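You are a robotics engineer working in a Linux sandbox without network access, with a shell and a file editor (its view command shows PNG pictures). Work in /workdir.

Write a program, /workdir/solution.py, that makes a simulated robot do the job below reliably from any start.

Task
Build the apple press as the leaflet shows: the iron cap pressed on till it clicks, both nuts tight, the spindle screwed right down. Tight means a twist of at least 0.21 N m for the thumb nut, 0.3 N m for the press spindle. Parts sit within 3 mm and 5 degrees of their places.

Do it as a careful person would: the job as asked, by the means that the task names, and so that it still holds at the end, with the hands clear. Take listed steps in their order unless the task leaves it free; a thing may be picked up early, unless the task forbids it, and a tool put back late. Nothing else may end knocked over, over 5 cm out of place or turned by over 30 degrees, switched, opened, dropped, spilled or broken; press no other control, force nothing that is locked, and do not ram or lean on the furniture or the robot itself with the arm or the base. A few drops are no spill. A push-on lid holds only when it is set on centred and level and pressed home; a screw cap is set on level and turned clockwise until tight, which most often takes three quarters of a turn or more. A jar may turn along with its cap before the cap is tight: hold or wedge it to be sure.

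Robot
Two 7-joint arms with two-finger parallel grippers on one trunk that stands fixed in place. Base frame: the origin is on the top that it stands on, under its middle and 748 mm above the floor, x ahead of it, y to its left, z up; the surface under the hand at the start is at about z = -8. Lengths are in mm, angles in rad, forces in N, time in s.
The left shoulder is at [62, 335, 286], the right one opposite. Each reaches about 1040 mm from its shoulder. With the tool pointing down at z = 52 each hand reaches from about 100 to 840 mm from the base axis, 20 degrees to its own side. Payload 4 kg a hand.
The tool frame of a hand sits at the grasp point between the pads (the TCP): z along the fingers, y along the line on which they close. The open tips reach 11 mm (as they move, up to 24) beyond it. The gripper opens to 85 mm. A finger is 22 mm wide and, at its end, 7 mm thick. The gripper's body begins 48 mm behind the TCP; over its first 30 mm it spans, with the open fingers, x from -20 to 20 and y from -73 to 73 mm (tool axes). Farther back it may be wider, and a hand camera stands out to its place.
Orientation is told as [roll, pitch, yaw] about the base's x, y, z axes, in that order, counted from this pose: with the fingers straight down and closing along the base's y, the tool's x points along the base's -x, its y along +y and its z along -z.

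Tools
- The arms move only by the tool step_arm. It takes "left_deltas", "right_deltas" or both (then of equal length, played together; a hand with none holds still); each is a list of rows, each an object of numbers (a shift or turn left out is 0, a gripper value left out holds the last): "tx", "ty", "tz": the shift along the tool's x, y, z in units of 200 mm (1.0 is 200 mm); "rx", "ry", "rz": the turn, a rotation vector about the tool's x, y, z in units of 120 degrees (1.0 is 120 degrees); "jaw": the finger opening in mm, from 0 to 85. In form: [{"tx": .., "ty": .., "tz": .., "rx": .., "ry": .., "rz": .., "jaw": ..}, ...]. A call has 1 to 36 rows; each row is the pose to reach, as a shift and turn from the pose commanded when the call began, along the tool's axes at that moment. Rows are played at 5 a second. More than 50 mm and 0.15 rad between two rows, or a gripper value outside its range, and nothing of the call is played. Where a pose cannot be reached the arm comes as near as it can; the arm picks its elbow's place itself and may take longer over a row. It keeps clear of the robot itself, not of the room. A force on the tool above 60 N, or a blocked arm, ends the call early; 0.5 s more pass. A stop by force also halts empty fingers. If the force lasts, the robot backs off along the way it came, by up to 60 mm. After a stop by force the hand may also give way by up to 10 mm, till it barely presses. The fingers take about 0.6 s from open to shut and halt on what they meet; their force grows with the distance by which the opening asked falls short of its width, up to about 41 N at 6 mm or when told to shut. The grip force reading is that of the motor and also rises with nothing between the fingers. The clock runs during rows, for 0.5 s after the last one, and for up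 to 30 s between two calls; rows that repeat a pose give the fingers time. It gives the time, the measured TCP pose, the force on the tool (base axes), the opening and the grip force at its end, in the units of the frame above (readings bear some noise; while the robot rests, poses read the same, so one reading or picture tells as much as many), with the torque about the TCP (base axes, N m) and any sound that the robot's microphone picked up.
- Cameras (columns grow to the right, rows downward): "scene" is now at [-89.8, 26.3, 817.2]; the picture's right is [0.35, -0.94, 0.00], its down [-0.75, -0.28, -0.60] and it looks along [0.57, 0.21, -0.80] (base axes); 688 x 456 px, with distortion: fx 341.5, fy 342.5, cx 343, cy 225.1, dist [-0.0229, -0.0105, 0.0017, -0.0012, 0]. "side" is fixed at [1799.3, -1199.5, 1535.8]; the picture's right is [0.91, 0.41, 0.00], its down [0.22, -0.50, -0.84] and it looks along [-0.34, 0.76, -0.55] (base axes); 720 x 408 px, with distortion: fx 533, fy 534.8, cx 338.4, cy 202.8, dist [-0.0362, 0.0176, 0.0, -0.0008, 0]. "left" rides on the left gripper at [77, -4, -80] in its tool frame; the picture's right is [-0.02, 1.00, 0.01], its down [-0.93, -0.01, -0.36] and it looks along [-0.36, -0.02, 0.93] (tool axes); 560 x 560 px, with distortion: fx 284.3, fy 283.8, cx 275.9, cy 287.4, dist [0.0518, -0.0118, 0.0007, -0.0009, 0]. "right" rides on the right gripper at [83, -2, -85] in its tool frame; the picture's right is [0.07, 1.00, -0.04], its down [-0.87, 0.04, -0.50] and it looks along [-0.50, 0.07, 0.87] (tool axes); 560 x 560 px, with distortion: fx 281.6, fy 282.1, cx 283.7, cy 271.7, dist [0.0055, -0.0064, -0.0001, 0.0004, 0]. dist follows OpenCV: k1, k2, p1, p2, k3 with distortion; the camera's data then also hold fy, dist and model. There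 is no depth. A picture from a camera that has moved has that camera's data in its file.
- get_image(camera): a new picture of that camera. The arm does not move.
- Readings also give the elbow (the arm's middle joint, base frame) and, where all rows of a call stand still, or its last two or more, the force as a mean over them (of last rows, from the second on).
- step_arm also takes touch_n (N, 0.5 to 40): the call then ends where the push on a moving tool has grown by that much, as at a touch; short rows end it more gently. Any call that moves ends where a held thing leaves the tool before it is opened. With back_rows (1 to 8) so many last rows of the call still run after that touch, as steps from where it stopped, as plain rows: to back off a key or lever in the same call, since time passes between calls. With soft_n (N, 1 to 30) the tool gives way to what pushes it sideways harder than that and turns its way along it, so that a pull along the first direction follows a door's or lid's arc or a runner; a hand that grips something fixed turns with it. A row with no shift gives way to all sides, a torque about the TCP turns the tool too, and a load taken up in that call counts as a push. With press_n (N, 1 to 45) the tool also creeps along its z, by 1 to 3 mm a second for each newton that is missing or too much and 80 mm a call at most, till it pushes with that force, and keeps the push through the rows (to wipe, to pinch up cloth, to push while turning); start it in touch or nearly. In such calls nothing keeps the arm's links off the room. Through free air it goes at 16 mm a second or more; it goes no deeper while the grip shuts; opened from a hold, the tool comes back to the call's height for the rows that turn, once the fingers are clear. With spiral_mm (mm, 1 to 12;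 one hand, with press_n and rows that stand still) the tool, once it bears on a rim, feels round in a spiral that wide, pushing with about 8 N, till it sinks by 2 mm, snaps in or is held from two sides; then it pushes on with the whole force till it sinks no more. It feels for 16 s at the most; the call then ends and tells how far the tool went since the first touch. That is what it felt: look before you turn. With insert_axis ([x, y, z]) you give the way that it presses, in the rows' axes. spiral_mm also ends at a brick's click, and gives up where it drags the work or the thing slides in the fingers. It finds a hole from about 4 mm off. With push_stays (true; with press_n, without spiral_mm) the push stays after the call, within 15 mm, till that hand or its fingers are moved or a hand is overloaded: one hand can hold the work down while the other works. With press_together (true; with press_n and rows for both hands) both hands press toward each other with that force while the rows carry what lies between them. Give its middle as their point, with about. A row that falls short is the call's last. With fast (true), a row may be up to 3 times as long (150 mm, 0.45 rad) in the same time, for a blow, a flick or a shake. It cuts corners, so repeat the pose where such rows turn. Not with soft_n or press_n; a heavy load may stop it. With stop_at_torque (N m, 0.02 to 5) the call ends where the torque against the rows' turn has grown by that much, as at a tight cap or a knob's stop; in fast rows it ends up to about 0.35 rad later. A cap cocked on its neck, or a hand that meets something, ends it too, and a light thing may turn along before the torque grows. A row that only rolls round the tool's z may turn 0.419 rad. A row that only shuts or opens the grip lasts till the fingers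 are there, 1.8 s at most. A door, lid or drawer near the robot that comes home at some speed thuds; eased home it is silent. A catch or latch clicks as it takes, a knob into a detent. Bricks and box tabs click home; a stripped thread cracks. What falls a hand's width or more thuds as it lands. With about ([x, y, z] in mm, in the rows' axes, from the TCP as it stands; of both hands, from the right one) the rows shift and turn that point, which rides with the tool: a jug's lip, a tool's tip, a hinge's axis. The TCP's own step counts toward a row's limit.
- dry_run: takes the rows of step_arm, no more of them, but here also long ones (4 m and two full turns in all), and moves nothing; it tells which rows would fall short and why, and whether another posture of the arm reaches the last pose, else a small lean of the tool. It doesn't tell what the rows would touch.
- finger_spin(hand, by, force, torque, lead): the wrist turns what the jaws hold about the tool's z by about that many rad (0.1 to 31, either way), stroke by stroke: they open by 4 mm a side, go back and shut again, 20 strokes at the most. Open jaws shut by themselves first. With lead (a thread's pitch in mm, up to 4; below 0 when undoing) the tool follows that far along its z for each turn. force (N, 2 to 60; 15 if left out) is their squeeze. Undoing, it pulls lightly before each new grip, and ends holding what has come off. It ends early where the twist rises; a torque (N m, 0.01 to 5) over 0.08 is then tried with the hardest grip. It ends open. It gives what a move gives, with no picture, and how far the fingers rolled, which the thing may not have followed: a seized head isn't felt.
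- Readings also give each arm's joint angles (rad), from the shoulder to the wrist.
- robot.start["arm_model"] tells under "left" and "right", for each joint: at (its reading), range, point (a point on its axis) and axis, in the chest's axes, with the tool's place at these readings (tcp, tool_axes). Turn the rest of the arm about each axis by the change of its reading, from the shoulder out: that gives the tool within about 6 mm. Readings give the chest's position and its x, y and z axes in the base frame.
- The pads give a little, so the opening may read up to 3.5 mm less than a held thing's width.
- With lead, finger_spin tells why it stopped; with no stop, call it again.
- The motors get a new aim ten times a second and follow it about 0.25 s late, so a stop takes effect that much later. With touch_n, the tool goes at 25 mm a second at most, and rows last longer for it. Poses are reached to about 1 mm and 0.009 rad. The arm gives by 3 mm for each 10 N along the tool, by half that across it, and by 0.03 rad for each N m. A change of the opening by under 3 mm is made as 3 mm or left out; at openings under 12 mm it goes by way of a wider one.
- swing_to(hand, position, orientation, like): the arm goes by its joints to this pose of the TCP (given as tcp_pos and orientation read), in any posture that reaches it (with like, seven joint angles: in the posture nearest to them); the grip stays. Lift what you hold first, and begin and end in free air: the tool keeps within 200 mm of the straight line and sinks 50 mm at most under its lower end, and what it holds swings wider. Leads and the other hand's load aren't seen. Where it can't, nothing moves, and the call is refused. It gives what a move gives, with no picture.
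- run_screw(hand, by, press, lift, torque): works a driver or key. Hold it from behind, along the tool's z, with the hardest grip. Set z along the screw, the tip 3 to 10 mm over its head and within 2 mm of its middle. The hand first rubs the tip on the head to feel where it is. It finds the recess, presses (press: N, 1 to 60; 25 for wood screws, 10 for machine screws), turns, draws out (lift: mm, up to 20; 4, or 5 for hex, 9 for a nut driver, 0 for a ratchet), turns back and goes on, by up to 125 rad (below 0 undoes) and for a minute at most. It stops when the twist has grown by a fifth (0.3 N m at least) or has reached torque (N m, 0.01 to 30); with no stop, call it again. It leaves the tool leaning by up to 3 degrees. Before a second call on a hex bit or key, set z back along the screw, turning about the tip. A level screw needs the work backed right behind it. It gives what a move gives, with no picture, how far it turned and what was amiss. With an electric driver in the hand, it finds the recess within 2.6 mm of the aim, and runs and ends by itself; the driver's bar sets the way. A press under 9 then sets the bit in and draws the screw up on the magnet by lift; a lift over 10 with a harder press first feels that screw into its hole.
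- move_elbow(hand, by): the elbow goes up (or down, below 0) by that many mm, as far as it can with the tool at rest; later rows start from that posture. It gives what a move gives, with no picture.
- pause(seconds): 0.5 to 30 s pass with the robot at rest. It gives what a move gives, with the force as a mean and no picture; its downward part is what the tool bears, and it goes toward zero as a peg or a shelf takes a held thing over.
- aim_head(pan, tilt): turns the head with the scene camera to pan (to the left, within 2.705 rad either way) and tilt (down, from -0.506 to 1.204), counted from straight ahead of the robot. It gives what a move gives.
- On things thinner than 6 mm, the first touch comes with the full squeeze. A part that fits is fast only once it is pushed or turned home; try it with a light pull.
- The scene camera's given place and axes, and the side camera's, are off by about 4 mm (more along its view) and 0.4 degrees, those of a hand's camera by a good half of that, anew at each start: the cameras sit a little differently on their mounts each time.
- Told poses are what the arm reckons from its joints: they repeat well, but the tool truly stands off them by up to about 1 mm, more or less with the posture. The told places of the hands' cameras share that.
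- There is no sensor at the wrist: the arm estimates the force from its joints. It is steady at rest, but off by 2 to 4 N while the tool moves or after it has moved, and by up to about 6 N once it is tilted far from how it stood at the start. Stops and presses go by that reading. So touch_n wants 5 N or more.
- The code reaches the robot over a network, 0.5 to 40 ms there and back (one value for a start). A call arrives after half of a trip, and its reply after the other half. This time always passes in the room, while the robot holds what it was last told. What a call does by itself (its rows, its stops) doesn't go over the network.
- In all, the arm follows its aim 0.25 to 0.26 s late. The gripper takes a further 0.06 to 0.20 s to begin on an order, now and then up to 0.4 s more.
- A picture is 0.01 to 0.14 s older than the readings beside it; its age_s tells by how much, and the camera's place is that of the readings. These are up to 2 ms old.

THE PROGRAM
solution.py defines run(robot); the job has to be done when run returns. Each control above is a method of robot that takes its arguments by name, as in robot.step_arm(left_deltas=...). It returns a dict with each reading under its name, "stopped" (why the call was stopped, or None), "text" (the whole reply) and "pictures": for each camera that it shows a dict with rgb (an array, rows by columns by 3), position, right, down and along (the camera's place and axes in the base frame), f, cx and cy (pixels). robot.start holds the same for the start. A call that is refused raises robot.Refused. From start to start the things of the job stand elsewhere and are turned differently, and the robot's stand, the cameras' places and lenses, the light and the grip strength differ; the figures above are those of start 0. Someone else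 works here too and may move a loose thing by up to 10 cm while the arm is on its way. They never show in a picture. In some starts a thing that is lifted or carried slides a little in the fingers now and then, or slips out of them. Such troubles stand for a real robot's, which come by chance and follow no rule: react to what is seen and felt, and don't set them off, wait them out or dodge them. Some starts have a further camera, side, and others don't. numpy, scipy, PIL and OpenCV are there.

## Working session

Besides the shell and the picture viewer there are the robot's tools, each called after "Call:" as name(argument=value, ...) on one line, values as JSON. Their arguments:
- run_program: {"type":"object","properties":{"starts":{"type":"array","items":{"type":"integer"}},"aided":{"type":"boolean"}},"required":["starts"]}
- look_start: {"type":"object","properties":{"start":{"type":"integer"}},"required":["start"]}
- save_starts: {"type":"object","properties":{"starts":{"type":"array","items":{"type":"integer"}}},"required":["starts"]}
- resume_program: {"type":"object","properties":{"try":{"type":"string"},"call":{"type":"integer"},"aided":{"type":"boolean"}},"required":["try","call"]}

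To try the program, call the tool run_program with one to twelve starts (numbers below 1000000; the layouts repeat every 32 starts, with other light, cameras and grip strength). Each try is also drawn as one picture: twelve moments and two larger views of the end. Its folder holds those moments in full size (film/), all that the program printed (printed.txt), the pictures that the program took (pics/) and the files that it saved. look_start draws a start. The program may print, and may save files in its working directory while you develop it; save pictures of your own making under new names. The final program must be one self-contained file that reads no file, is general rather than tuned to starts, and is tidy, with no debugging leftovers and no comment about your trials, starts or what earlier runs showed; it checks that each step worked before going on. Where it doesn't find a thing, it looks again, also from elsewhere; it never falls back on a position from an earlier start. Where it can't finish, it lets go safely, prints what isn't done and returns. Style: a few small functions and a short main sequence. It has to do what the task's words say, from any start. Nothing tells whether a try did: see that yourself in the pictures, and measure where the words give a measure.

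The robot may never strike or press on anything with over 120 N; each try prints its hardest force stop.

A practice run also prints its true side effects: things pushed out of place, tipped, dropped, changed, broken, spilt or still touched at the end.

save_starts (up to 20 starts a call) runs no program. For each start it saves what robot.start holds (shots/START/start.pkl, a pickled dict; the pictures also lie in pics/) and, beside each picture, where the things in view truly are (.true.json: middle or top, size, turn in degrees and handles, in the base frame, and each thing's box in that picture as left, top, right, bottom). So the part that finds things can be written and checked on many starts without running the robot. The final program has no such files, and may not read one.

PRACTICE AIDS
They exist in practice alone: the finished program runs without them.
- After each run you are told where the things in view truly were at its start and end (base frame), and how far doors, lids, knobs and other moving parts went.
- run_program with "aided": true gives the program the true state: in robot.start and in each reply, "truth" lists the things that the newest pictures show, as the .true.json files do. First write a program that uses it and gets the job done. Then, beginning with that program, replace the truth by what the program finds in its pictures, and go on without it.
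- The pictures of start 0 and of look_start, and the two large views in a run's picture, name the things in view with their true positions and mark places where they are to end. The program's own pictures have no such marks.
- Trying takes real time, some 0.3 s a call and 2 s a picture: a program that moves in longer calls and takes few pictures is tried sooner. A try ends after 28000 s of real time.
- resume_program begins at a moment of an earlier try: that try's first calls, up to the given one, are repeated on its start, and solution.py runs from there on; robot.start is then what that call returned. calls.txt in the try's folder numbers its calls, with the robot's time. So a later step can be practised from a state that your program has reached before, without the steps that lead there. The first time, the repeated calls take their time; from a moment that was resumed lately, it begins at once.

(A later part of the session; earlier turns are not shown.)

View /workdir/view/a.png

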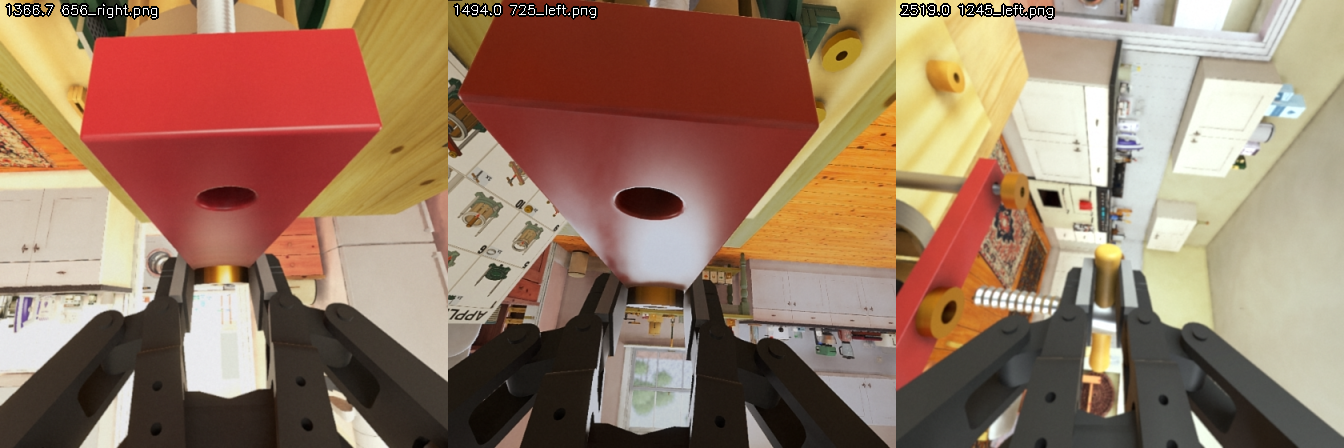

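```bash
cd /workdir; wc -l src/*; cat src/f1_planning.py
```

```text
  187 src/a_geometry.py
  165 src/b_models.py
  207 src/c_vision.py
  224 src/d_arm.py
  182 src/e1_bench.py
   97 src/e1b_fallen.py
  135 src/e2_search.py
  116 src/e3_survey.py
  145 src/f1_planning.py
  255 src/f2_handling.py
  117 src/g_main.py
 1830 total
# ---------------------------------------------------------------- planning

# A part begins to engage at the height lead over its seat, and may stop as far as slack over it when it is let down.
# A seat's cost is that of the moves which are still to come.
Seat = namedtuple("Seat", "pose lead slack cost", defaults=[0, 2.5, 0])
Move = namedtuple("Move", "part arm grip start seat cost")
LIFT, ABOVE = 32, 12


def slant(pose):
    return np.arccos(np.clip(-pose[2, 2], -1, 1))


def awkwardness(options, seats):
    """For each grip and seat, the seat's cost and how far the hand is from upright there."""
    ups = np.array([seat.pose[2, :3] for seat in seats])
    slants = np.arccos(np.clip([-ups @ grip.pose[:3, 2] for grip in options], -1, 1))
    return np.where(slants < 1.6, slants, np.inf) + [seat.cost for seat in seats]


def hover(tool):
    """Where the hand waits before a grip and goes after it: above, or behind if it lies too flat for that."""
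    return shift(z=45) @ tool if slant(tool) < 0.9 else tool @ shift(z=-45)


def way_out(bench, part, pose):
    """The shift that draws the part out from under the press, so that it can be lifted."""
    away, press = unit((part.middle(pose) - bench.press[:3, 3]) * (1, 1, 0)), PRESS.at(bench.press, bench.size)
    for length in range(0, 130, 15):
        if all(gap(part.shape.at(shift(*length * away + z * Z) @ pose), press) > -1 for z in (10, 20, LIFT)):
            return length * away * 1.2
    return 0 * away


class Planner:
    """Chooses the arm and the grip with which to move a part."""

    def __init__(self, bench, part):
        self.bench, self.part, self.known = bench, part, {}
        self.things, self.ground = join(bench.surroundings(), bench.things(part)), bench.ground()
        self.room, self.unseen = join(self.things, self.ground), OFF_BOARD.at(bench.board, bench.size)

    def recall(self, question, arm, grip, seat):
        key = question, arm, id(grip), seat.pose.tobytes()
            self.known[key] = question(arm, grip, seat)

    def trouble(self, arm, grip, seat):
        """How cramped, far off and risky the grip on the part in this seat is."""
        tool = seat.pose @ grip.pose
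        points = carry(tool, hand_shape(grip.width).edges[:, :3])
        if self.ground.distance(points[[points[:, 2].argmin()]]) < 0.4 or not arm.reaches(tool):
            return np.inf
        leeway = min(arm.leeway(arm.stance(pose)) for pose in (tool, hover(tool), shift(z=45) @ tool))
        hand = join(hand_shape(grip.width), hand_shape(grip.free)).at(tool)
        if leeway <= 0 or gap(hand, self.ground, 3) < 0.4:
            return np.inf
        if (clear := arm.clearance(tool, hand_shape(grip.free), self.things)) <= 0:
            return np.inf
        failures = sum(used is arm and norm(between(tool, other) * np.repeat([1, 40], 3)) < 15
                       for used, other in self.bench.tried)
        risk = 0.5 * failures ** 2 + 5 * (gap(hand, self.unseen, 1) < 0)
        return 10 / (leeway + 15) + 3 / (clear + 1.5) + risk

    def has_access(self, arm, grip, pose, lifted):
        """Whether the hand can come and go: empty at the part in this pose, and with the part where it is lifted."""
        loaded = join(hand_shape(grip.width), self.part.shape.at(inv(grip.pose)))
        ends = (hover(pose @ grip.pose), hand_shape(grip.free)), (lifted @ grip.pose, loaded)
        return all(arm.reaches(tool) and arm.clearance(tool, body, self.room) > -2
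                   and arm.way_up(tool, 330, body, self.room) for tool, body in ends)

    def can_take(self, arm, grip, start):
        lifted = shift(*way_out(self.bench, self.part, start.pose)[:2], LIFT) @ start.pose
        fits = gap(hand_shape(grip.width + 3).at(grip.pose), self.part.shape, 3) > 0.5
        return fits and self.has_access(arm, grip, start.pose, lifted)

    def can_put(self, arm, grip, seat):
        ready = shift(z=seat.lead + ABOVE) @ seat.pose
        hidden = self.things.hides(carry(ready, self.part.shape.edges[:, :3]), (ready @ grip.pose @ arm.mount)[:3, 3])
        return hidden.mean() < 0.4 and self.has_access(arm, grip, seat.pose, ready)

    def ranked(self, arm, grip, seats, dues, limit):
        """The seats in which the grip's trouble and the seat's due come to less than the limit, with that sum."""
        costs = [(due + self.recall(self.trouble, arm, grip, seat), seat) for seat, due in zip(seats, dues) if due < limit]
        return sorted((pair for pair in costs if pair[0] < limit), key=lambda pair: pair[0])

    def best(self, pose, seats):
        """The best way to take the part from this pose to one of the seats in one grip, if there is any."""
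        bench, part, options = self.bench, self.part, grips(self.part.kind, self.bench.size)
        headings = FACES if part.kind in OBLONG and part.kind not in THREADS else ROUND
        starts = [Seat(start) for start in part.alike(pose)]
        seats = [seat._replace(pose=seat.pose @ turn(Z * heading)) for seat in seats for heading in headings]
        taking, putting, least, best = awkwardness(options, starts), awkwardness(options, seats), np.inf, None
        bounds = taking.min(1) + putting.min(1) + [grip.cost for grip in options]
        for k, arm in itertools.product(np.argsort(bounds)[:np.isfinite(bounds).sum()], bench.arms):
            grip, due = options[k], options[k].cost + 0.25 * (arm is not bench.arm)
            takes = self.ranked(arm, grip, starts, due + taking[k], least - putting[k].min())
            puts = takes and self.ranked(arm, grip, seats, putting[k], least - takes[0][0])
            for (first, start), (second, seat) in itertools.product(takes, puts):
                if (first + second < least and self.recall(self.can_put, arm, grip, seat)
                        and self.recall(self.can_take, arm, grip, start)):
                    least, best = first + second, Move(part, arm, grip, start.pose, seat, first + second)
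        return best


def free_spots(bench, part, count):
    """Clear spots on the board with room for the part, as near as can be to where both arms reach."""
    grid = plane_grid(bench.on_board(34), (130, 350), 15).reshape(-1, 3)
    things = bench.things(part)
    room = np.min([things.distance(grid + Z * z) for z in (5, 30)], 0)
    need = min(norm(np.ptp(part.shape.edges[:, :3], axis=0)) / 2 + 12, 0.8 * room.max())
    spots = []
    for point in sorted(grid[room > need], key=lambda point: norm(point - 520 * X)):
        if all(norm(point - other) > 90 for other in spots):
            spots.append(point)
    return [shift(*point) for point in spots[:count]]


def stations(bench, part, rotvec):
    """The seats in which the part, turned so, can be put down to take it anew."""
    holders = [] if any(rotvec) else bench.holders(part.kind)
    seats = [Seat(shift(z=3) @ pose, 2 * HOLDERS[part.kind][0].half[0, 2], 6) for pose in holders]
    if not holders or part.kind == "sieve":
        headings = ROUND[::2] if any(rotvec) else ROUND[:10:2] if part.kind in OBLONG else [0]
        seats += [Seat(spot @ turn(Z * heading) @ resting(part.shape, rotvec), 0, 6)
                  for spot in free_spots(bench, part, 8) for heading in headings]
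    return [seat for seat in seats if bench.has_room(part, seat.pose, 8)]


def next_move(bench, parts, seat):
    """The move that brings one of the parts to the seat, or to a station on the way there."""
    goals, planners = [seat], [Planner(bench, part) for part in parts]
    for rest in (None, *RESTS[parts[0].kind]):
        if rest is not None:
            goals += [station._replace(cost=move.cost) for station in stations(bench, parts[0], rest)
                      if (move := planners[0].best(station.pose, goals))]
        for planner, part in zip(planners, parts):
            if move := planner.best(part.pose, goals):
                part.pose = move.start
                return move
    bench.doubt(*parts)
    raise Failed(f"the {parts[0].kind} cannot be gripped where it lies")
```

```bash
cd /workdir; cat src/f2_handling.py src/g_main.py
```

```text
# ---------------------------------------------------------------- picking and placing

ASIDES = (130, 70, 230), (-70, -130, 230)
ROLLS = np.linspace(-0.28, 0.28, 8)


def pick_up(bench, move):
    part, arm, grip = move[:3]
    bench.use(arm)
    bench.tried.append((arm, part.pose @ grip.pose))
    arm.jaw = grip.free
    bench.travel(hover(part.pose @ grip.pose))
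    views, others = [arm.view()], bench.things(part)
    lean = 0.03 if part.kind == "spindle" and part.pose[2, 2] < 0.9 else 0.005
    pose = fit(part.shape, part.pose, views, (2, 2, 0.2, lean, lean, 0.05), others, shift(*part.middle()), (8, 4, 2))
    log("pregrasp", vec(inv(part.pose) @ pose), support(part.shape.at(pose), views, others))
    if support(part.shape.at(pose), views, others)[0] < 0.33 * part.clarity:
        bench.doubt(part)
        raise Failed(f"the {part.kind} is no longer where it was")
    part.pose, goal = pose, pose @ grip.pose
    arm.slide((goal + hover(goal)) / 2, 8)
    arm.slide(goal, touch_n=10)
    say(arm, "at", goal)
    if arm.pose[2, 3] > goal[2, 3] + 3:
        raise Failed(f"the fingers met something beside the {part.kind}")
    arm.set_jaw(grip.shut)
    say(arm, "shut %.1f" % grip.width, goal)
    if grip.width and abs(arm.opening - grip.width) > 3.4:
        bench.doubt(part)
        raise Failed(f"the fingers missed the {part.kind}")
    arm.held, arm.hold, arm.grip = part, inv(grip.pose), grip
    if any(draw := way_out(bench, part, pose)):
        arm.slide(shift(*draw[:2], 4) @ arm.pose, 5, touch_n=12)
    if arm.lift(LIFT, 5, touch_n=18)["stopped"]:
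        say(arm, "lift")
        raise Failed(f"the {part.kind} did not come up")


def sight_hold(bench, views, trust):
    """Measures how the held part has slid or rolled in the fingers; that has to show by more than trust to count."""
    arm, part, pads = bench.arm, bench.arm.held, bench.arm.pose @ shift(z=14)
    spread = (1, 0.3, 1, 0.02, 0.02, 0.02) if part.kind == "spindle" else (1, 0.3, 1, 0.003, 0.02, 0.005)
    poses = [about(pads, np.array(slid)) @ arm.pose @ arm.hold
             for slid in itertools.product((0, 3, -3), [0], (0, 3, 6, -3), [0], (0, 0.06, -0.06), [0])]
    score, pose = best_fit(part.shape, poses, views, spread, bench.things(), pads, trust)
    if score < 0.56 * part.clarity and part.kind in ("beam", "spindle"):
        rolls = [about(axis, np.r_[0 * Z, Z * angle]) for axis in part.shape.poses[1:] for angle in ROLLS]
        poses = [slid @ roll for slid in poses for roll in rolls]
        rolled = best_fit(part.shape, poses, views, spread, bench.things(), pads, 0)
        log("narrow", round(score, 2), "rolled", round(rolled[0], 2))
        if rolled[0] > max(0.56 * part.clarity, score + 0.08):
            score, pose = rolled
    log("hold", vec(inv(pads) @ pose @ inv(arm.hold) @ shift(z=14)), round(score, 2))
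    if score < (0.5 if part.kind == "beam" else 0.3):
        raise Failed(f"the {part.kind} does not show in the fingers")
    arm.hold = inv(arm.pose) @ pose


def sight_seat(bench, pose, views):
    """Where a seat is for the arm in this posture, by the press or the holders that the views show."""
    arm, in_press, spread = bench.arm, bench.off_press(pose[:3, 3]) < 110, (0.7, 0.7, 0.4, 0, 0, 0.003)
    host = bench.assembly() if in_press else FIXTURES.at(bench.board, bench.size)
    host, blockers = host.at(inv(pose)), apart_from(bench.things(), host)
    if arm.held:
        blockers = join(blockers, arm.held.shape.at(arm.pose @ arm.hold))
    place = fit(host, pose, views, spread, blockers, reaches=(4, 2))
    score, count = support(host.at(place), views, blockers)
    log("host", vec(inv(pose) @ place), (score, count))
    if in_press and score < 0.47 and count > 50:
        poses = [shift(*off) @ pose for off in itertools.product((0, 3, -3), (0, 3, -3), (0, 1.2, -1.2))]
        score, place = best_fit(host, poses, views, spread, blockers)
        log("wider", vec(inv(pose) @ place), round(score, 2))
        if score < 0.36:
            raise Failed("the press is no longer where it was")
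    return place


def put(bench, seat):
    """Lowers the held part into the seat, and returns where it found the seat.

    A hand that comes from the side sees the seat's distance poorly, so it also tries a little farther and nearer.
    """
    arm = bench.arm

    def height():
        return (arm.pose @ arm.hold)[2, 3] - place[2, 3]

    bench.travel(shift(z=seat.lead + ABOVE) @ seat.pose @ inv(arm.hold))
    for trust, farther in ((0.12, 0), (0.04, 1.2), (0, -1.2)):
        views = [arm.view()]
        sight_hold(bench, views, trust)
        place = sight_seat(bench, seat.pose, views)
        arm.creep(shift(*farther * arm.pose[:2, 2]) @ place, seat.lead + np.array([8, 5, 2]))
        arm.lift(-height() - 3, 3, touch_n=8)
        log("down", vec(inv(place) @ arm.pose @ arm.hold), arm.force)
        if "blocked" in (arm.reply["stopped"] or ""):
            raise Failed("the arm was blocked")
        if height() > seat.slack and seat.lead:
            arm.press(8, spiral_mm=4, insert_axis=(-arm.pose[2, :3]).tolist())
            say(arm, "spiral")
            log("down", vec(inv(place) @ arm.pose @ arm.hold))
        if height() <= seat.slack:
            return place
        arm.lift(seat.lead + ABOVE - height(), 6)
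    raise Failed(f"the {arm.held.kind} does not go into its place")


def release(arm):
    arm.held.pose, arm.held = arm.pose @ arm.hold, None
    arm.set_jaw(arm.grip.free)
    arm.slide(hover(arm.pose), 12)


def study(bench, part):
    """Looks from several sides at how a part rests."""
    middle = part.middle()
    views = [bench.look(middle, middle + offset, any_arm=True) for offset in ((-70, 100, 230), *ASIDES)]
    score, part.pose = Search(bench, views).polished(part, part.pose, bench.things(part), 12)
    log("studied", part.middle().round(), part.pose[2, :3], round(score, 2))
    part.studied = True
    if score < 0.22:
        bench.doubt(part)
        raise Failed(f"the {part.kind} is not where it seemed to be")


def turned_as_left(part, place):
    """The place with the heading in which the hand left the part; a spindle may have lagged behind the fingers."""
    if part.kind not in THREADS:
        return [place]
    lags = (0, 0.12, 0.24, 0.36, 0.48) if part.kind in OBLONG else [0]
    return [frame(place[:3, 3], Z, part.pose[:3, 0]) @ turn(Z * lag) for lag in lags]


def confirm(bench, part, place):
    """Sees that the part stands in its seat; in doubt it looks from two more places."""
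    views, middle = [bench.arm.view()], part.middle(place)
    for offset in (None, *ASIDES):
        if offset:
            views.append(bench.look(middle, middle + offset))
        score, pose = sight_in_seat(bench, part, turned_as_left(part, place), views)
        log("seated", vec(inv(place) @ pose), round(score, 2))
        if score > (0.42 if offset else 0.48) and part.sits(pose, place):
            part.pose, part.built_in = pose, True
            return
    raise Failed(f"the {part.kind} does not sit in its place")


def click_on(bench, cap):
    """Presses the cap down with the finger tips, harder and harder, till it is heard to click home."""
    arm = bench.arm
    bench.touch(carry(cap.pose, 18 * Z))
    for force in (15, 25, 35, 45):
        arm.press(force)
        if arm.heard_click:
            break
    else:
        arm.lift(-2.5, 1)
    say(arm, f"click {(arm.pose[2, 3] - tip_reach(0) - bench.press[2, 3]) / bench.size:.1f}")
    arm.lift(20, 5)
    arm.jaw = 60
    arm.lift(20)
    if not any(arm.heard_click for arm in bench.arms):
        raise Failed("the cap did not click")


# ---------------------------------------------------------------- screwing

CLEAR = 22


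def top_grip(bench, part):
    return next(grip for grip in grips(part.kind, bench.size) if slant(grip.pose) < 0.01)


def line_up(bench, part, place):
    """Brings a hand over the part and turns it half round.  Returns where it saw the seat, and its idle twist."""
    grip = top_grip(bench, part)
    tool = shift(*place[:2, 3], part.pose[2, 3] + CLEAR) @ grip.pose
    stances = {arm: np.r_[arm.stance(tool)[:6], -PI / 2] for arm in bench.arms}
    bench.use(max(bench.arms, key=lambda arm: arm.leeway(stances[arm]) + 40 * (arm is bench.arm)))
    arm = bench.arm
    arm.jaw = grip.free
    bench.travel(arm.pose_at(stances[arm]))
    first = sight_seat(bench, place, [arm.view()])
    idle = np.mean([arm.roll(PI / 24) for _ in range(24)])
    log("idle", round(idle, 2), arm.side)
    seen = (first + sight_seat(bench, place, [arm.view()])) / 2
    bench.move_press(seen @ inv(place) @ bench.press)
    return seen, idle


def take_hold(bench, part, place):
    """Looks how the part stands on its thread, turns the hand back as far as it can, and grips the part."""
    arm, grip, others = bench.arm, top_grip(bench, part), bench.things(part)
    poses = turned_as_left(part, shift(*place[:2, 3], part.pose[2, 3]))
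    spread = (0.2, 0.2, 1.5, 0.004, 0.004, 0.05 * (part.kind in OBLONG))
    views = [arm.view()]
    pose = best_fit(part.shape, poses, views, spread, others)[1]
    score = sight_in_seat(bench, part, [pose], views)[0]
    log("stands", vec(inv(place) @ pose), vec(inv(poses[0]) @ pose), round(score, 2))
    if score < 0.25:
        raise Failed(f"the {part.kind} has not taken the thread")
    part.pose, stance = pose, arm.stance(frame(np.r_[place[:2, 3], pose[2, 3]], Z, pose[:3, 0]) @ grip.pose)
    stance[6] = (stance[6] + 2.9) % THREADS[part.kind].period - 2.9
    arm.roll(stance[6] - arm.stance(arm.pose)[6])
    for _ in range(4):
        if arm.slide(arm.pose_at(stance), 8, touch_n=12)["stopped"]:
            raise Failed(f"the fingers met the {part.kind}")
        if norm((arm.pose - place)[:2, 3]) < 0.4:
            break
    arm.set_jaw(0)
    say(arm, f"hold {_}", arm.pose_at(stance))
    if abs(arm.opening - grip.width) > 3.4:
        raise Failed(f"the fingers missed the {part.kind}")


def stroke(arm, thread, height, idle):
    """Turns the gripped part, which is this high over its seat.  If it gets tight, returns the twist that it bore.

    Near the seat it goes by small steps and adds up the noisy readings of the twist.  The part is tight when they
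    lie well over the tight twist, or when they stay high for long and the part prises the fingers open.
    """
    left, free = 2.85 - arm.stance(arm.pose)[6], (height - 1.2) / thread.pitch * 2 * PI - 1
    if free > 0.5:
        arm.roll(min(left, free), press_n=4, stop_at_torque=0.6)
        say(arm, f"stroke {arm.stance(arm.pose)[6]:.2f}")
    left, loads, surplus, narrowest = 2.85 - arm.stance(arm.pose)[6], [], np.zeros(2), arm.opening
    while left > 0.03:
        step = 0.03 if surplus[1] > 0.1 else 0.1
        loads.append(arm.roll(step, thread.pitch) - idle)
        print(f"{100 * loads[-1]:.0f}" + "^" * (arm.opening > narrowest + 0.25), *extra(arm.reply), end=" ")
        left, narrowest = left - step, min(narrowest, arm.opening)
        surplus = np.maximum(surplus + loads[-1] - thread.tight * np.array([1.2, 0.6]), 0)
        if surplus[0] > 0.6 or surplus[1] > 10 * thread.tight and arm.opening > narrowest + 0.25:
            return np.convolve(loads, np.ones(3) / 3).max()
    return None


def screw_down(bench, part, place):
    """Turns the part down its thread, stroke by stroke, till it is tight."""
    place, idle = line_up(bench, part, place)
    arm = bench.arm
    for _ in range(16):
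        take_hold(bench, part, place)
        hold = inv(arm.pose) @ part.pose
        twist = stroke(arm, THREADS[part.kind], (part.pose - place)[2, 3], idle)
        part.pose = arm.pose @ hold
        arm.set_jaw(top_grip(bench, part).free)
        arm.lift(CLEAR, 8)
        if twist:
            print(f"The {part.kind} is tight at {twist:.2f} N m.")
            return
    raise Failed(f"the {part.kind} does not get tight")


# ---------------------------------------------------------------- the job

def leaflet(bench):
    """The parts and their seats, in the leaflet's order."""
    across = turn(Z * PI / 2)
    sockets = [bench.press @ turn(Z * k * PI / 5) @ shift(SOCKET * bench.size, 0, FLOOR * bench.size) @ across
               for k in (5, 4, 6, 3, 7, 2, 8, 1, 9, 0)]
    peg = bench.spot(z=144)
    if plunger := bench.part_in("plunger", bench.spot(z=37)):
        peg[:2, 3] = carry(plunger.pose, 110 * Z)[:2]
    return [("sieve", Seat(bench.spot(GROOVE, 0, FLOOR) @ across, 20)),
            ("ring", Seat(bench.spot(z=FLOOR), 20)),
            *(("stave", Seat(socket, 20)) for socket in sockets),
            ("hoop", Seat(bench.spot(z=129), 14, 10)),
            ("plunger", Seat(bench.spot(z=37), 110)),
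            ("cap", Seat(peg, 10, 3)),
            ("beam", Seat(bench.spot(z=SHOULDER) @ across, 28)),
            *(("nut", Seat(bench.spot(0, y, 188), 6, 3.5)) for y in (POST, -POST)),
            ("spindle", Seat(bench.spot(z=158.6), 15, 6))]


def place_of(bench, number):
    return leaflet(bench)[number][1].pose


def choices(bench, kind):
    """The loose parts of this kind, the handiest first.  One that has fallen into the press has to go first."""
    parts = [part for part in bench.parts if part.kind == kind and not part.built_in]
    if not parts:
        raise Failed(f"no loose {kind} is to be seen")
    for part in parts:
        if not part.studied and (kind == "spindle" or part.pose[2, 2] < 0.97):
            study(bench, part)
    parts.sort(key=lambda part: (abs(part.pose[2, 2]) < 0.97, bench.off_press(part.middle())))
    return [part for part in parts if bench.off_press(part.middle()) < 90] or parts


def bring(bench, kind, seat):
    """Sets a loose part into the seat and returns it.  If it needs another grip, it is put down on the way."""
    parts = choices(bench, kind)
    for _ in range(5):
        move = next_move(bench, parts, seat)
        print("==", kind, move.arm.side, round(slant(move.part.pose @ move.grip.pose) / DEG), round(slant(move.grip.pose) / DEG), round(move.grip.cost, 1), not move.seat.cost, round(move.cost, 1), (inv(bench.board) @ move.seat.pose)[:3, 3].round())
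        pick_up(bench, move)
        place = put(bench, move.seat)
        release(bench.arm)
        if not move.seat.cost:
            bench.move_press(place @ inv(move.seat.pose) @ bench.press)
            return move.part
        study(bench, move.part)
    raise Failed(f"the {kind} cannot be brought to its place")


def build_in(bench, number):
    kind, seat = leaflet(bench)[number]
    part = bench.part_in(kind, seat.pose) or bring(bench, kind, seat._replace(pose=mouth(kind, seat.pose)))
    if kind in THREADS:
        screw_down(bench, part, place_of(bench, number))
    if kind == "cap":
        click_on(bench, part)
    confirm(bench, part, place_of(bench, number))


def let_go(bench):
    """Puts what the hand still carries back, or else down where it is, and draws the open hand away."""
    arm = bench.arm
    with suppress(Failed):
        if arm.held:
            put(bench, Seat(arm.held.pose, 30, 8))
            return release(arm)
    with suppress(Failed):
        if arm.held:
            arm.lift(min(bench.press[2, 3] + 30 - arm.pose[2, 3], 0), 5, touch_n=8)
            return release(arm)
    arm.set_jaw(arm.opening + 8)
    arm.slide(hover(arm.pose), 12)


def look_again(bench, number, attempt):
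    """Surveys the press, the step's seat and the board anew; every other time from different places."""
    near, far = bench.circle_press(), bench.look_round(attempt % 2 * carry(turn(Z * 1.2 * attempt), (50, 0, 30)))
    bench.move_press(followed(bench.assembly().at(inv(bench.press)), bench.press, near + far, 0.45))
    bench.board = followed(FIXTURES.at(np.eye(4), bench.size), bench.board, near + far, 0.3, bench.assembly())
    kind, seat = leaflet(bench)[number]
    take_stock(bench, near + far, kind, find_in_seat(bench, kind, seat.pose, near))


def do_step(bench, number):
    """Does one step of the leaflet.  After a mishap it frees the hand, looks again and tries anew."""
    for arm in bench.arms:
        arm.heard_click = False
    for attempt in itertools.count(1):
        bench.wary = attempt > 1
        try:
            if attempt > 1:
                look_again(bench, number, attempt)
            return build_in(bench, number)
        except Failed as mishap:
            print("!! MISHAP", number, attempt, repr(mishap), bench.arm.reply["time_s"], extra(bench.arm.reply))
            let_go(bench)
            if attempt == 8:
                raise
            print(f"Looking again, as {mishap}.")


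def run(robot):
    bench = Bench(robot)
    try:
        survey(bench)
        for number in range(len(leaflet(bench))):
            do_step(bench, number)
        print("The press is built.")
    except Failed as mishap:
        built = [part.kind for part in bench.parts if part.built_in]
        print(f"Not done: {', '.join(kind for kind in COUNTS if built.count(kind) < COUNTS[kind])} ({mishap}).")
    with suppress(Failed):
        bench.park(bench.arm)
```

```bash
cd /workdir; cat src/a_geometry.py src/b_models.py
```

```text
"""Builds the apple press with two arms and their hand cameras.

Every part is a small model of boxes and tubes.  The models' edges are fitted to
the pictures to find the parts, on the table and in the fingers, and the same
models tell which grips and ways are free.  Lengths are in mm, angles in rad.
"""
import copy
import itertools
import re
from collections import namedtuple
from contextlib import suppress
from functools import lru_cache

import cv2
import numpy as np
from numpy.linalg import inv, norm
from scipy.optimize import linprog
from scipy.spatial.transform import Rotation

X, Y, Z = np.eye(3)
PI = np.pi
DEG = PI / 180


class Failed(Exception):
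    """A step did not work."""


# ---------------------------------------------------------------- geometry

def unit(v):
    return v / np.maximum(norm(v, axis=-1, keepdims=True), 1e-9)


def shift(x=0.0, y=0.0, z=0.0):
    pose = np.eye(4)
    pose[:3, 3] = x, y, z
    return pose


def turn(rotvec):
    pose = np.eye(4)
    pose[:3, :3] = cv2.Rodrigues(np.asarray(rotvec, float))[0]
    return pose


def frame(origin, z, x):
    """The pose with this z axis whose x axis is as near to x as it can be."""
    z = unit(np.asarray(z, float))
    y = unit(np.cross(z, x))
    pose = shift(*origin)
    pose[:3, :3] = np.c_[np.cross(y, z), y, z]
    return pose


def carry(pose, points):
    return np.asarray(points) @ pose[:3, :3].T + pose[:3, 3]


def nudged(pose, step):
    """The pose shifted by step[:3] and turned on the spot by step[3:6]."""
    new = turn(step[3:6]) @ pose
    new[:3, 3] = pose[:3, 3] + step[:3]
    return new


def between(a, b):
    """The step that nudges pose a into pose b."""
    return np.r_[b[:3, 3] - a[:3, 3], Rotation.from_matrix(b[:3, :3] @ a[:3, :3].T).as_rotvec()]


def line(a, b):
    """Rows of (point, direction) along a straight edge."""
    a, b = np.asarray(a, float), np.asarray(b, float)
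    count = int(np.clip(norm(b - a) / 3, 2, 20))
    along = (np.arange(count)[:, None] + 0.8) / (count + 0.6)
    return np.hstack([a + (b - a) * along, np.tile(unit(b - a), (count, 1))])


def loop(corners):
    return np.vstack([line(a, b) for a, b in zip(corners, np.roll(corners, 1, 0))])


def oblong(x, y, z):
    return np.array([(x, y, z), (-x, y, z), (-x, -y, z), (x, -y, z)])


def circle(radius, z):
    a = np.linspace(0, 2 * PI, int(np.clip(2.5 * radius, 16, 72)), endpoint=False)
    return np.c_[radius * np.cos(a), radius * np.sin(a), z + 0 * a, -np.sin(a), np.cos(a), 0 * a]


def carry_edges(pose, edges):
    return np.hstack([carry(pose, edges[:, :3]), edges[:, 3:] @ pose[:3, :3].T])


class Shape:
    """Boxes and tubes (pose, half sizes, bore; a box has a bore below 0) with their sharp edges."""

    def __init__(self, poses, half, bore, edges):
        self.poses, self.half, self.bore, self.edges = map(np.asarray, (poses, half, bore, edges))

    def at(self, pose, scale=1.0):
        poses = self.poses.copy()
        poses[:, :3, 3] *= scale
        edges = carry_edges(pose, self.edges * np.repeat([scale, 1], 3))
        return Shape(pose @ poses, self.half * scale, self.bore * scale, edges)

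    def swollen(self, by, solids=slice(None)):
        """The shape, or some of its solids, made thicker all round."""
        bore = np.where(self.bore > 0, (self.bore - by).clip(0), self.bore)
        return Shape(self.poses[solids], self.half[solids] + by, bore[solids], self.edges)

    def local(self, points):
        return (np.atleast_2d(points) - self.poses[:, None, :3, 3]) @ self.poses[:, :3, :3]

    def outline(self, eye):
        """The sharp edges, and the flanks of the tubes as they show from the eye."""
        edges = [self.edges]
        for pose, half, bore, (seen,) in zip(self.poses, self.half, self.bore, self.local(eye)):
            if bore >= 0 and norm(seen[:2]) > 1.2 * half[0]:
                for side in (-1, 1):
                    a = np.arctan2(seen[1], seen[0]) + side * np.arccos(half[0] / norm(seen[:2]))
                    flank = half * (np.cos(a), np.sin(a), 1)
                    edges.append(line(*carry(pose, [flank * (1, 1, -1), flank])))
        return np.vstack(edges)

    def hides(self, points, eye):
        """Which of the points the eye cannot see for this shape."""
        p = self.local(points)
        d = self.local(eye) - p + 1e-7
        half, bore = self.half[:, None] - 0.25, self.bore[:, None]
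        ends = (-half - p) / d, (half - p) / d
        enter, leave = np.minimum(*ends).max(2).clip(0), np.maximum(*ends).min(2).clip(None, 1)
        a, b, c = ((u[..., :2] * v[..., :2]).sum(2) for u, v in ((d, d), (p, d), (p, p)))
        outer, inner = (np.sqrt(np.maximum(b * b - a * (c - r * r), 0)) for r in (half[..., 0], bore + 0.25))
        enter = np.where(bore < 0, enter, np.maximum(enter, (-b - outer) / a))
        leave = np.where(bore < 0, leave, np.minimum(leave, (-b + outer) / a))
        in_bore = (bore > 0) & (enter > (-b - inner) / a) & (leave < (-b + inner) / a)
        return ((enter < leave) & ~in_bore).any(0)

    def distance(self, points):
        """How far each point is from the shape; below 0 inside it."""
        p = np.abs(self.local(points))
        out = p - self.half[:, None]
        tubes = self.bore >= 0
        radius, bore = np.hypot(p[tubes, :, 0], p[tubes, :, 1]), self.bore[tubes, None]
        out[tubes, :, 0] = radius - self.half[tubes, :1]
        out[tubes, :, 1] = np.where(bore > 0, bore - radius, -np.inf)
        out = np.moveaxis(out, 2, 0).copy()
        return (norm(out.clip(0), axis=0) + out.max(0).clip(None, 0)).min(0)


def join(*shapes, edges=None):
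    poses, half, bore, own = (np.concatenate([getattr(s, name) for s in shapes])
                              for name in ("poses", "half", "bore", "edges"))
    return Shape(poses, half, bore, own if edges is None else np.vstack(edges))


def box(size, middle=(0, 0, 0)):
    x, y, z = half = np.divide(size, 2)
    top, foot = oblong(x, y, z), oblong(x, y, -z)
    edges = np.vstack([loop(top), loop(foot), *map(line, top, foot)])
    return Shape([np.eye(4)], [half], [-1.0], edges).at(shift(*middle))


def tube(radius, low, high, bore=0.0):
    z = (high - low) / 2
    edges = np.vstack([circle(r, end) for r in (radius, bore) if r for end in (z, -z)])
    return Shape([np.eye(4)], [(radius, radius, z)], [bore], edges).at(shift(z=low + z))


def gap(a, b, far=40.0):
    """The least distance between two shapes, or far if it is more than that."""
    least = far
    for solid, other in ((a, b), (b, a)):
        points = other.edges[:, :3]
        middle, extent = solid.poses[:, :3, 3], (np.abs(solid.poses[:, :3, :3]) @ solid.half[..., None])[..., 0]
        low, high = middle - extent - far, middle + extent + far
        points = points[((points > low.min(0)) & (points < high.max(0))).all(1)]
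        if len(points):
            near = ((low < points.max(0)) & (high > points.min(0))).all(1)
            if near.any():
                least = min(least, solid.swollen(0, near).distance(points).min())
    return least


# ---------------------------------------------------------------- models
# The press's frame lies on the board under its middle: x to the spout, the posts along y.
# All measures are at size 1; the kit's true size is measured on the press.

FLOOR, RIM, SOCKET, GROOVE = 28, 48, 54, 88
POST, SHOULDER, STUD_TOP = 96, 174, 202
BOARD_THICKNESS = 12


def press_shape():
    corners = (np.arange(10) + 0.5) * PI / 5
    decagon = np.c_[np.cos(corners), np.sin(corners), 0 * corners] / np.cos(PI / 10)
    socket = loop(oblong(4.75, 13.25, RIM) + SOCKET * X)
    bowl = np.vstack([circle(85.9, 44), circle(82.8, 44)])
    posts = [tube(*size).at(shift(y=y)) for y in (POST, -POST)
             for size in ((7, 30, SHOULDER), (4, SHOULDER, STUD_TOP))]
    guides = [box((17.5, 8.8, 26), (86.8, y, RIM - 13)) for y in (17.3, -17.3)]
    edges = [loop(decagon * r + RIM * Z) for r in (45.9, 62.1)]
    edges += [carry_edges(turn(Z * k * PI / 5), socket) for k in range(10)]
    edges += [bowl[bowl[:, 0] < 79], *(p.edges for p in posts), *(g.edges[g.edges[:, 2] > RIM - 1] for g in guides)]
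    return join(tube(86, 22, 44, 82.8), tube(83, 22, FLOOR), tube(62, FLOOR, RIM, 47), *posts, *guides,
                box((30, 226, 16), (0, 0, 22)), box((30, 40, 12), (95, 0, 28)), edges=edges)


def stave_shape():
    body, core = box((25.8, 9, 111), (0, 0, 57.5)), box((21.8, 5, 115), (0, 0, 57.5))
    return join(body, core, edges=[body.edges, *(loop(oblong(10.9, 2.5, z)) for z in (0, 115))])


def beam_shape():
    bar, bush = box((225, 29.6, 14), (0, 0, 7)), tube(14, 14, 22, 6.2)
    holes = [carry_edges(shift(x=x), circle(4.5, z)) for x in (POST, -POST) for z in (0, 14)]
    return join(bar, bush, edges=[bar.edges, bush.edges, *holes])


def spindle_shape():
    handle = tube(6.15, -43.2, 43.2).at(shift(z=76.2) @ turn(Y * PI / 2))
    return join(tube(10.8, 64, 85.5), tube(5.1, 0, 64), handle)


def tip_reach(opening):
    """How far the finger tips stand beyond the TCP."""
    return np.sqrt(57.15 ** 2 - (opening / 2 - 5.5) ** 2) - 32.8


def finger_shape(opening):
    y, z = opening / 2, tip_reach(opening)

    def link(a, b, width, thickness):
        a, b = np.r_[0, a], np.r_[0, b]
        return box((width, thickness, norm(b - a) + 10)).at(frame((a + b) / 2, b - a, X))

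    return join(box((22, 6.8, 37.5), (0, y + 3.4, z - 18.75)), box((16, 6, 36), (0, y + 9.6, z - 23.5)),
                link((y + 7, z - 45), (y + 26, z - 51), 27, 12), link((y + 7, z - 47), (13, -80), 39, 12),
                link((y + 26, z - 49), (55 + y / 8, -60 - y * 0.65), 27, 13))


@lru_cache(maxsize=200)
def hand_shape(opening):
    finger = finger_shape(opening)
    hand = join(finger, finger.at(turn(Z * PI)), box((32, 50, 54), (0, 0, -75)), box((32, 76, 40), (0, 0, -83)),
                tube(39, -200, -99), tube(50, -360, -200), box((24, 40, 42), (-47, 0, -101)),
                box((44, 40, 40), (85, -3, -98)), box((50, 96, 70), (60, 0, -143)))
    return join(hand, edges=[hand.edges[::3]])


PRESS = press_shape()
BOARD = box((340, 800, BOARD_THICKNESS), (35, 0, -BOARD_THICKNESS / 2))
OFF_BOARD = join(box((300, 1400, 160), (385, 0, 0)), *(box((700, 300, 160), (0, y, 0)) for y in (580, -580)))
TABLE = box((3000, 3000, 40), (0, 0, -BOARD_THICKNESS - 20))
HOLDERS = {
    "sieve": [box((16, 46, 16), (160, 115, 8))],
    "stave": [box((23, 40, 18), (x, -171.5 - 46 * k, 9)) for k in range(5) for x in (65, -40)],
    "spindle": [tube(20, 0, 30, 6.7).at(shift(65, 325))],
}
FIXTURES = join(*itertools.chain(*HOLDERS.values()))
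SHAPES = {
    "sieve": box((33, 4, 44), (0, 0, 22)),
    "ring": tube(45, 0, 8.8, 17.8),
    "stave": stave_shape(),
    "hoop": join(tube(65.5, 0, 17, 62), tube(65, 14, 17, 50.8),
                 edges=[circle(65.5, 0), circle(65.5, 17), circle(50.8, 17), circle(50.8, 14)]),
    "plunger": join(tube(45, 0, 16), tube(14, 16, 116)),
    "cap": tube(17.9, 0, 14.6),
    "beam": beam_shape(),
    "nut": join(tube(14.7, 4, 14, 4), tube(9, 0, 4, 4)),
    "spindle": spindle_shape(),
}
COUNTS = {**dict.fromkeys(SHAPES, 1), "stave": 10, "nut": 2}
OBLONG = ("sieve", "stave", "beam", "spindle")
REVERSIBLE = ("stave", "ring")

# The edges that tell a part's foot from its top; on the sieve, the sides of its lowest holes.
FOOT_MARKS = {"cap": [circle(14, 0)], "hoop": [circle(62, 0)], "nut": [circle(9, 0)],
              "sieve": [line((x, y, 6), (x, y, 7)) for x in np.linspace(-13.2, 13.2, 12) for y in (2, -2)]}

# A thread's pitch, how far the part goes down on it, its tight twist, and the turn after which the part grips alike.
Thread = namedtuple("Thread", "pitch length tight period")
THREADS = {"nut": Thread(1.25, 8, 0.21, PI / 6), "spindle": Thread(5, 22, 0.3, PI)}

# How a part can rest, as turns from the way it stands in the press.
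RESTS = {"sieve": [0 * X, X * PI / 2], "ring": [0 * X], "stave": [0 * X, X * PI / 2, Y * PI / 2],
         "hoop": [0 * X, X * PI / 2, X * PI], "plunger": [0 * X, X * 1.87], "cap": [0 * X, X * PI / 2, X * PI],
         "beam": [0 * X, X * PI / 2], "nut": [0 * X, X * PI / 2, X * PI], "spindle": [0 * X, X * 1.49]}

# Brightness, redness and yellowness beside the board's, and how far they vary; in the order of the search.
TINTS = {"hoop": [(0.05, -0.05, -0.17), (0.6, 0.22, 0.33)], "beam": [(-0.36, 0.57, -0.19), (0.6, 0.45, 0.55)],
         "ring": [(0.36, -0.12, -0.23), (0.6, 0.22, 0.3)], "plunger": [(-0.03, 0.14, 0.18), (0.6, 0.28, 0.45)],
         "stave": [(-0.41, 0.21, 0.18), (0.6, 0.26, 0.5)], "cap": [(-0.75, -0.06, -0.23), (0.6, 0.22, 0.3)],
         "nut": [(-0.3, 0.15, 0.63), (0.6, 0.3, 0.62)], "spindle": [(0.06, -0.06, -0.18), (0.6, 0.22, 0.33)],
         "sieve": [(0.02, -0.06, -0.19), (0.6, 0.22, 0.33)]}

ROUND, FACES = np.arange(20) * PI / 10, (0, PI)


def level_pinches(height, headings=(0,), radius=0):
    return [turn(Z * heading) @ shift(0, radius, height) for heading in headings]


# Where a part can be pinched: the places, with y across the fingers, the width there,
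# how far the tips must at least reach beyond the place, and how awkward the pinch is.
PINCHES = {
    "sieve": [(level_pinches(40), 4, 5, 0), (level_pinches(36, [PI / 2]), 33, -10, 2),
              (level_pinches(27, [PI / 2]), 33, -10, 2.3), (level_pinches(10, [PI / 2]), 33, 0, 4),
              ([shift(z=22) @ turn(X * side) for side in (PI / 2, -PI / 2)], 44, 0, 5)],
    "ring": [(level_pinches(12.5), 0, 8, 0), (level_pinches(5, radius=29.5), 31, 0, 1)],
    "stave": [(level_pinches(105), 9, 0, 0), (level_pinches(102, [PI / 2]), 25.8, -7, 2),
              *((level_pinches(z), 9, 0, 5 - z / 30) for z in (85, 70, 55)),
              *((level_pinches(z, [PI / 2]), 25.8, -7, 5 - z / 30) for z in (85, 70, 55))],
    "hoop": [(level_pinches(17, radius=57.5), 16, 5, 0), (level_pinches(2, radius=63), 6, 3, 2)],
    "plunger": [(level_pinches(102), 28, 5, 0), (level_pinches(70), 28, 5, 1)],
    "cap": [(level_pinches(12.5), 35.8, 3, 0), (level_pinches(7.3), 35.8, 0, 2)],
    "beam": [(level_pinches(12.5), 29.6, 3, 0), ([shift(x, 0, 10.5) for x in (25, -25)], 29.6, 3, 3),
             ([shift(x, 0, 7) @ turn(X * side) for x in (30, -30) for side in (PI / 2, -PI / 2)], 14, 5, 3),
             (level_pinches(22, ROUND[:10]), 28, 4, 4)],
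    "nut": [(level_pinches(13.5), 29, 5, 0), (level_pinches(6.3), 29, 0, 2)],
    "spindle": [(level_pinches(78), 21.8, 5, 0.8), (level_pinches(78, (0.27, -0.27)), 21.8, 5, 0),
                (level_pinches(50, np.add(PI / 2, (0, 0.1, -0.1, 0.35, -0.35))), 11.5, 4, 1),
                ([shift(x, 0, 76.2) @ turn(X * (side + lean))
                  for x in (25, -25) for side in (PI / 2, -PI / 2) for lean in (0.08, -0.08)], 11.5, 4, 3)],
}
Grip = namedtuple("Grip", "pose width free shut cost")


def depths(tilt):
    """How far the tips may reach beyond the place; fingers that come aslant may take a flat thing by their corners."""
    sine, cosine = abs(np.sin(tilt)), abs(np.cos(tilt))
    return 10, 8, 7, 6, 5, 4, 3, 1.2, *((corner - 11 * cosine) / sine for corner in (3, 1.2) if 0.7 < sine < 0.99)


@lru_cache(maxsize=None)
def grips(kind, size):
    """The ways to hold a part.  A pinch of width 0 spreads the fingers in a hole instead."""
    found = []
    for places, width, bite, cost in PINCHES[kind]:
        width *= size
        tilts = np.r_[-165:181:15, -85, 85] * DEG if width else [0]
        openings = (width, width + 17, 0) if width else (0, 0, 19)
        for place, tilt in itertools.product(places, tilts):
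            pose = shift(*place[:3, 3] * (size - 1)) @ place @ turn(X * PI) @ turn(Y * tilt)
            found += [Grip(pose @ shift(z=depth - tip_reach(width)), *openings, cost + (10 - depth) / 3)
                      for depth in depths(tilt) if depth >= bite]
    return found
```

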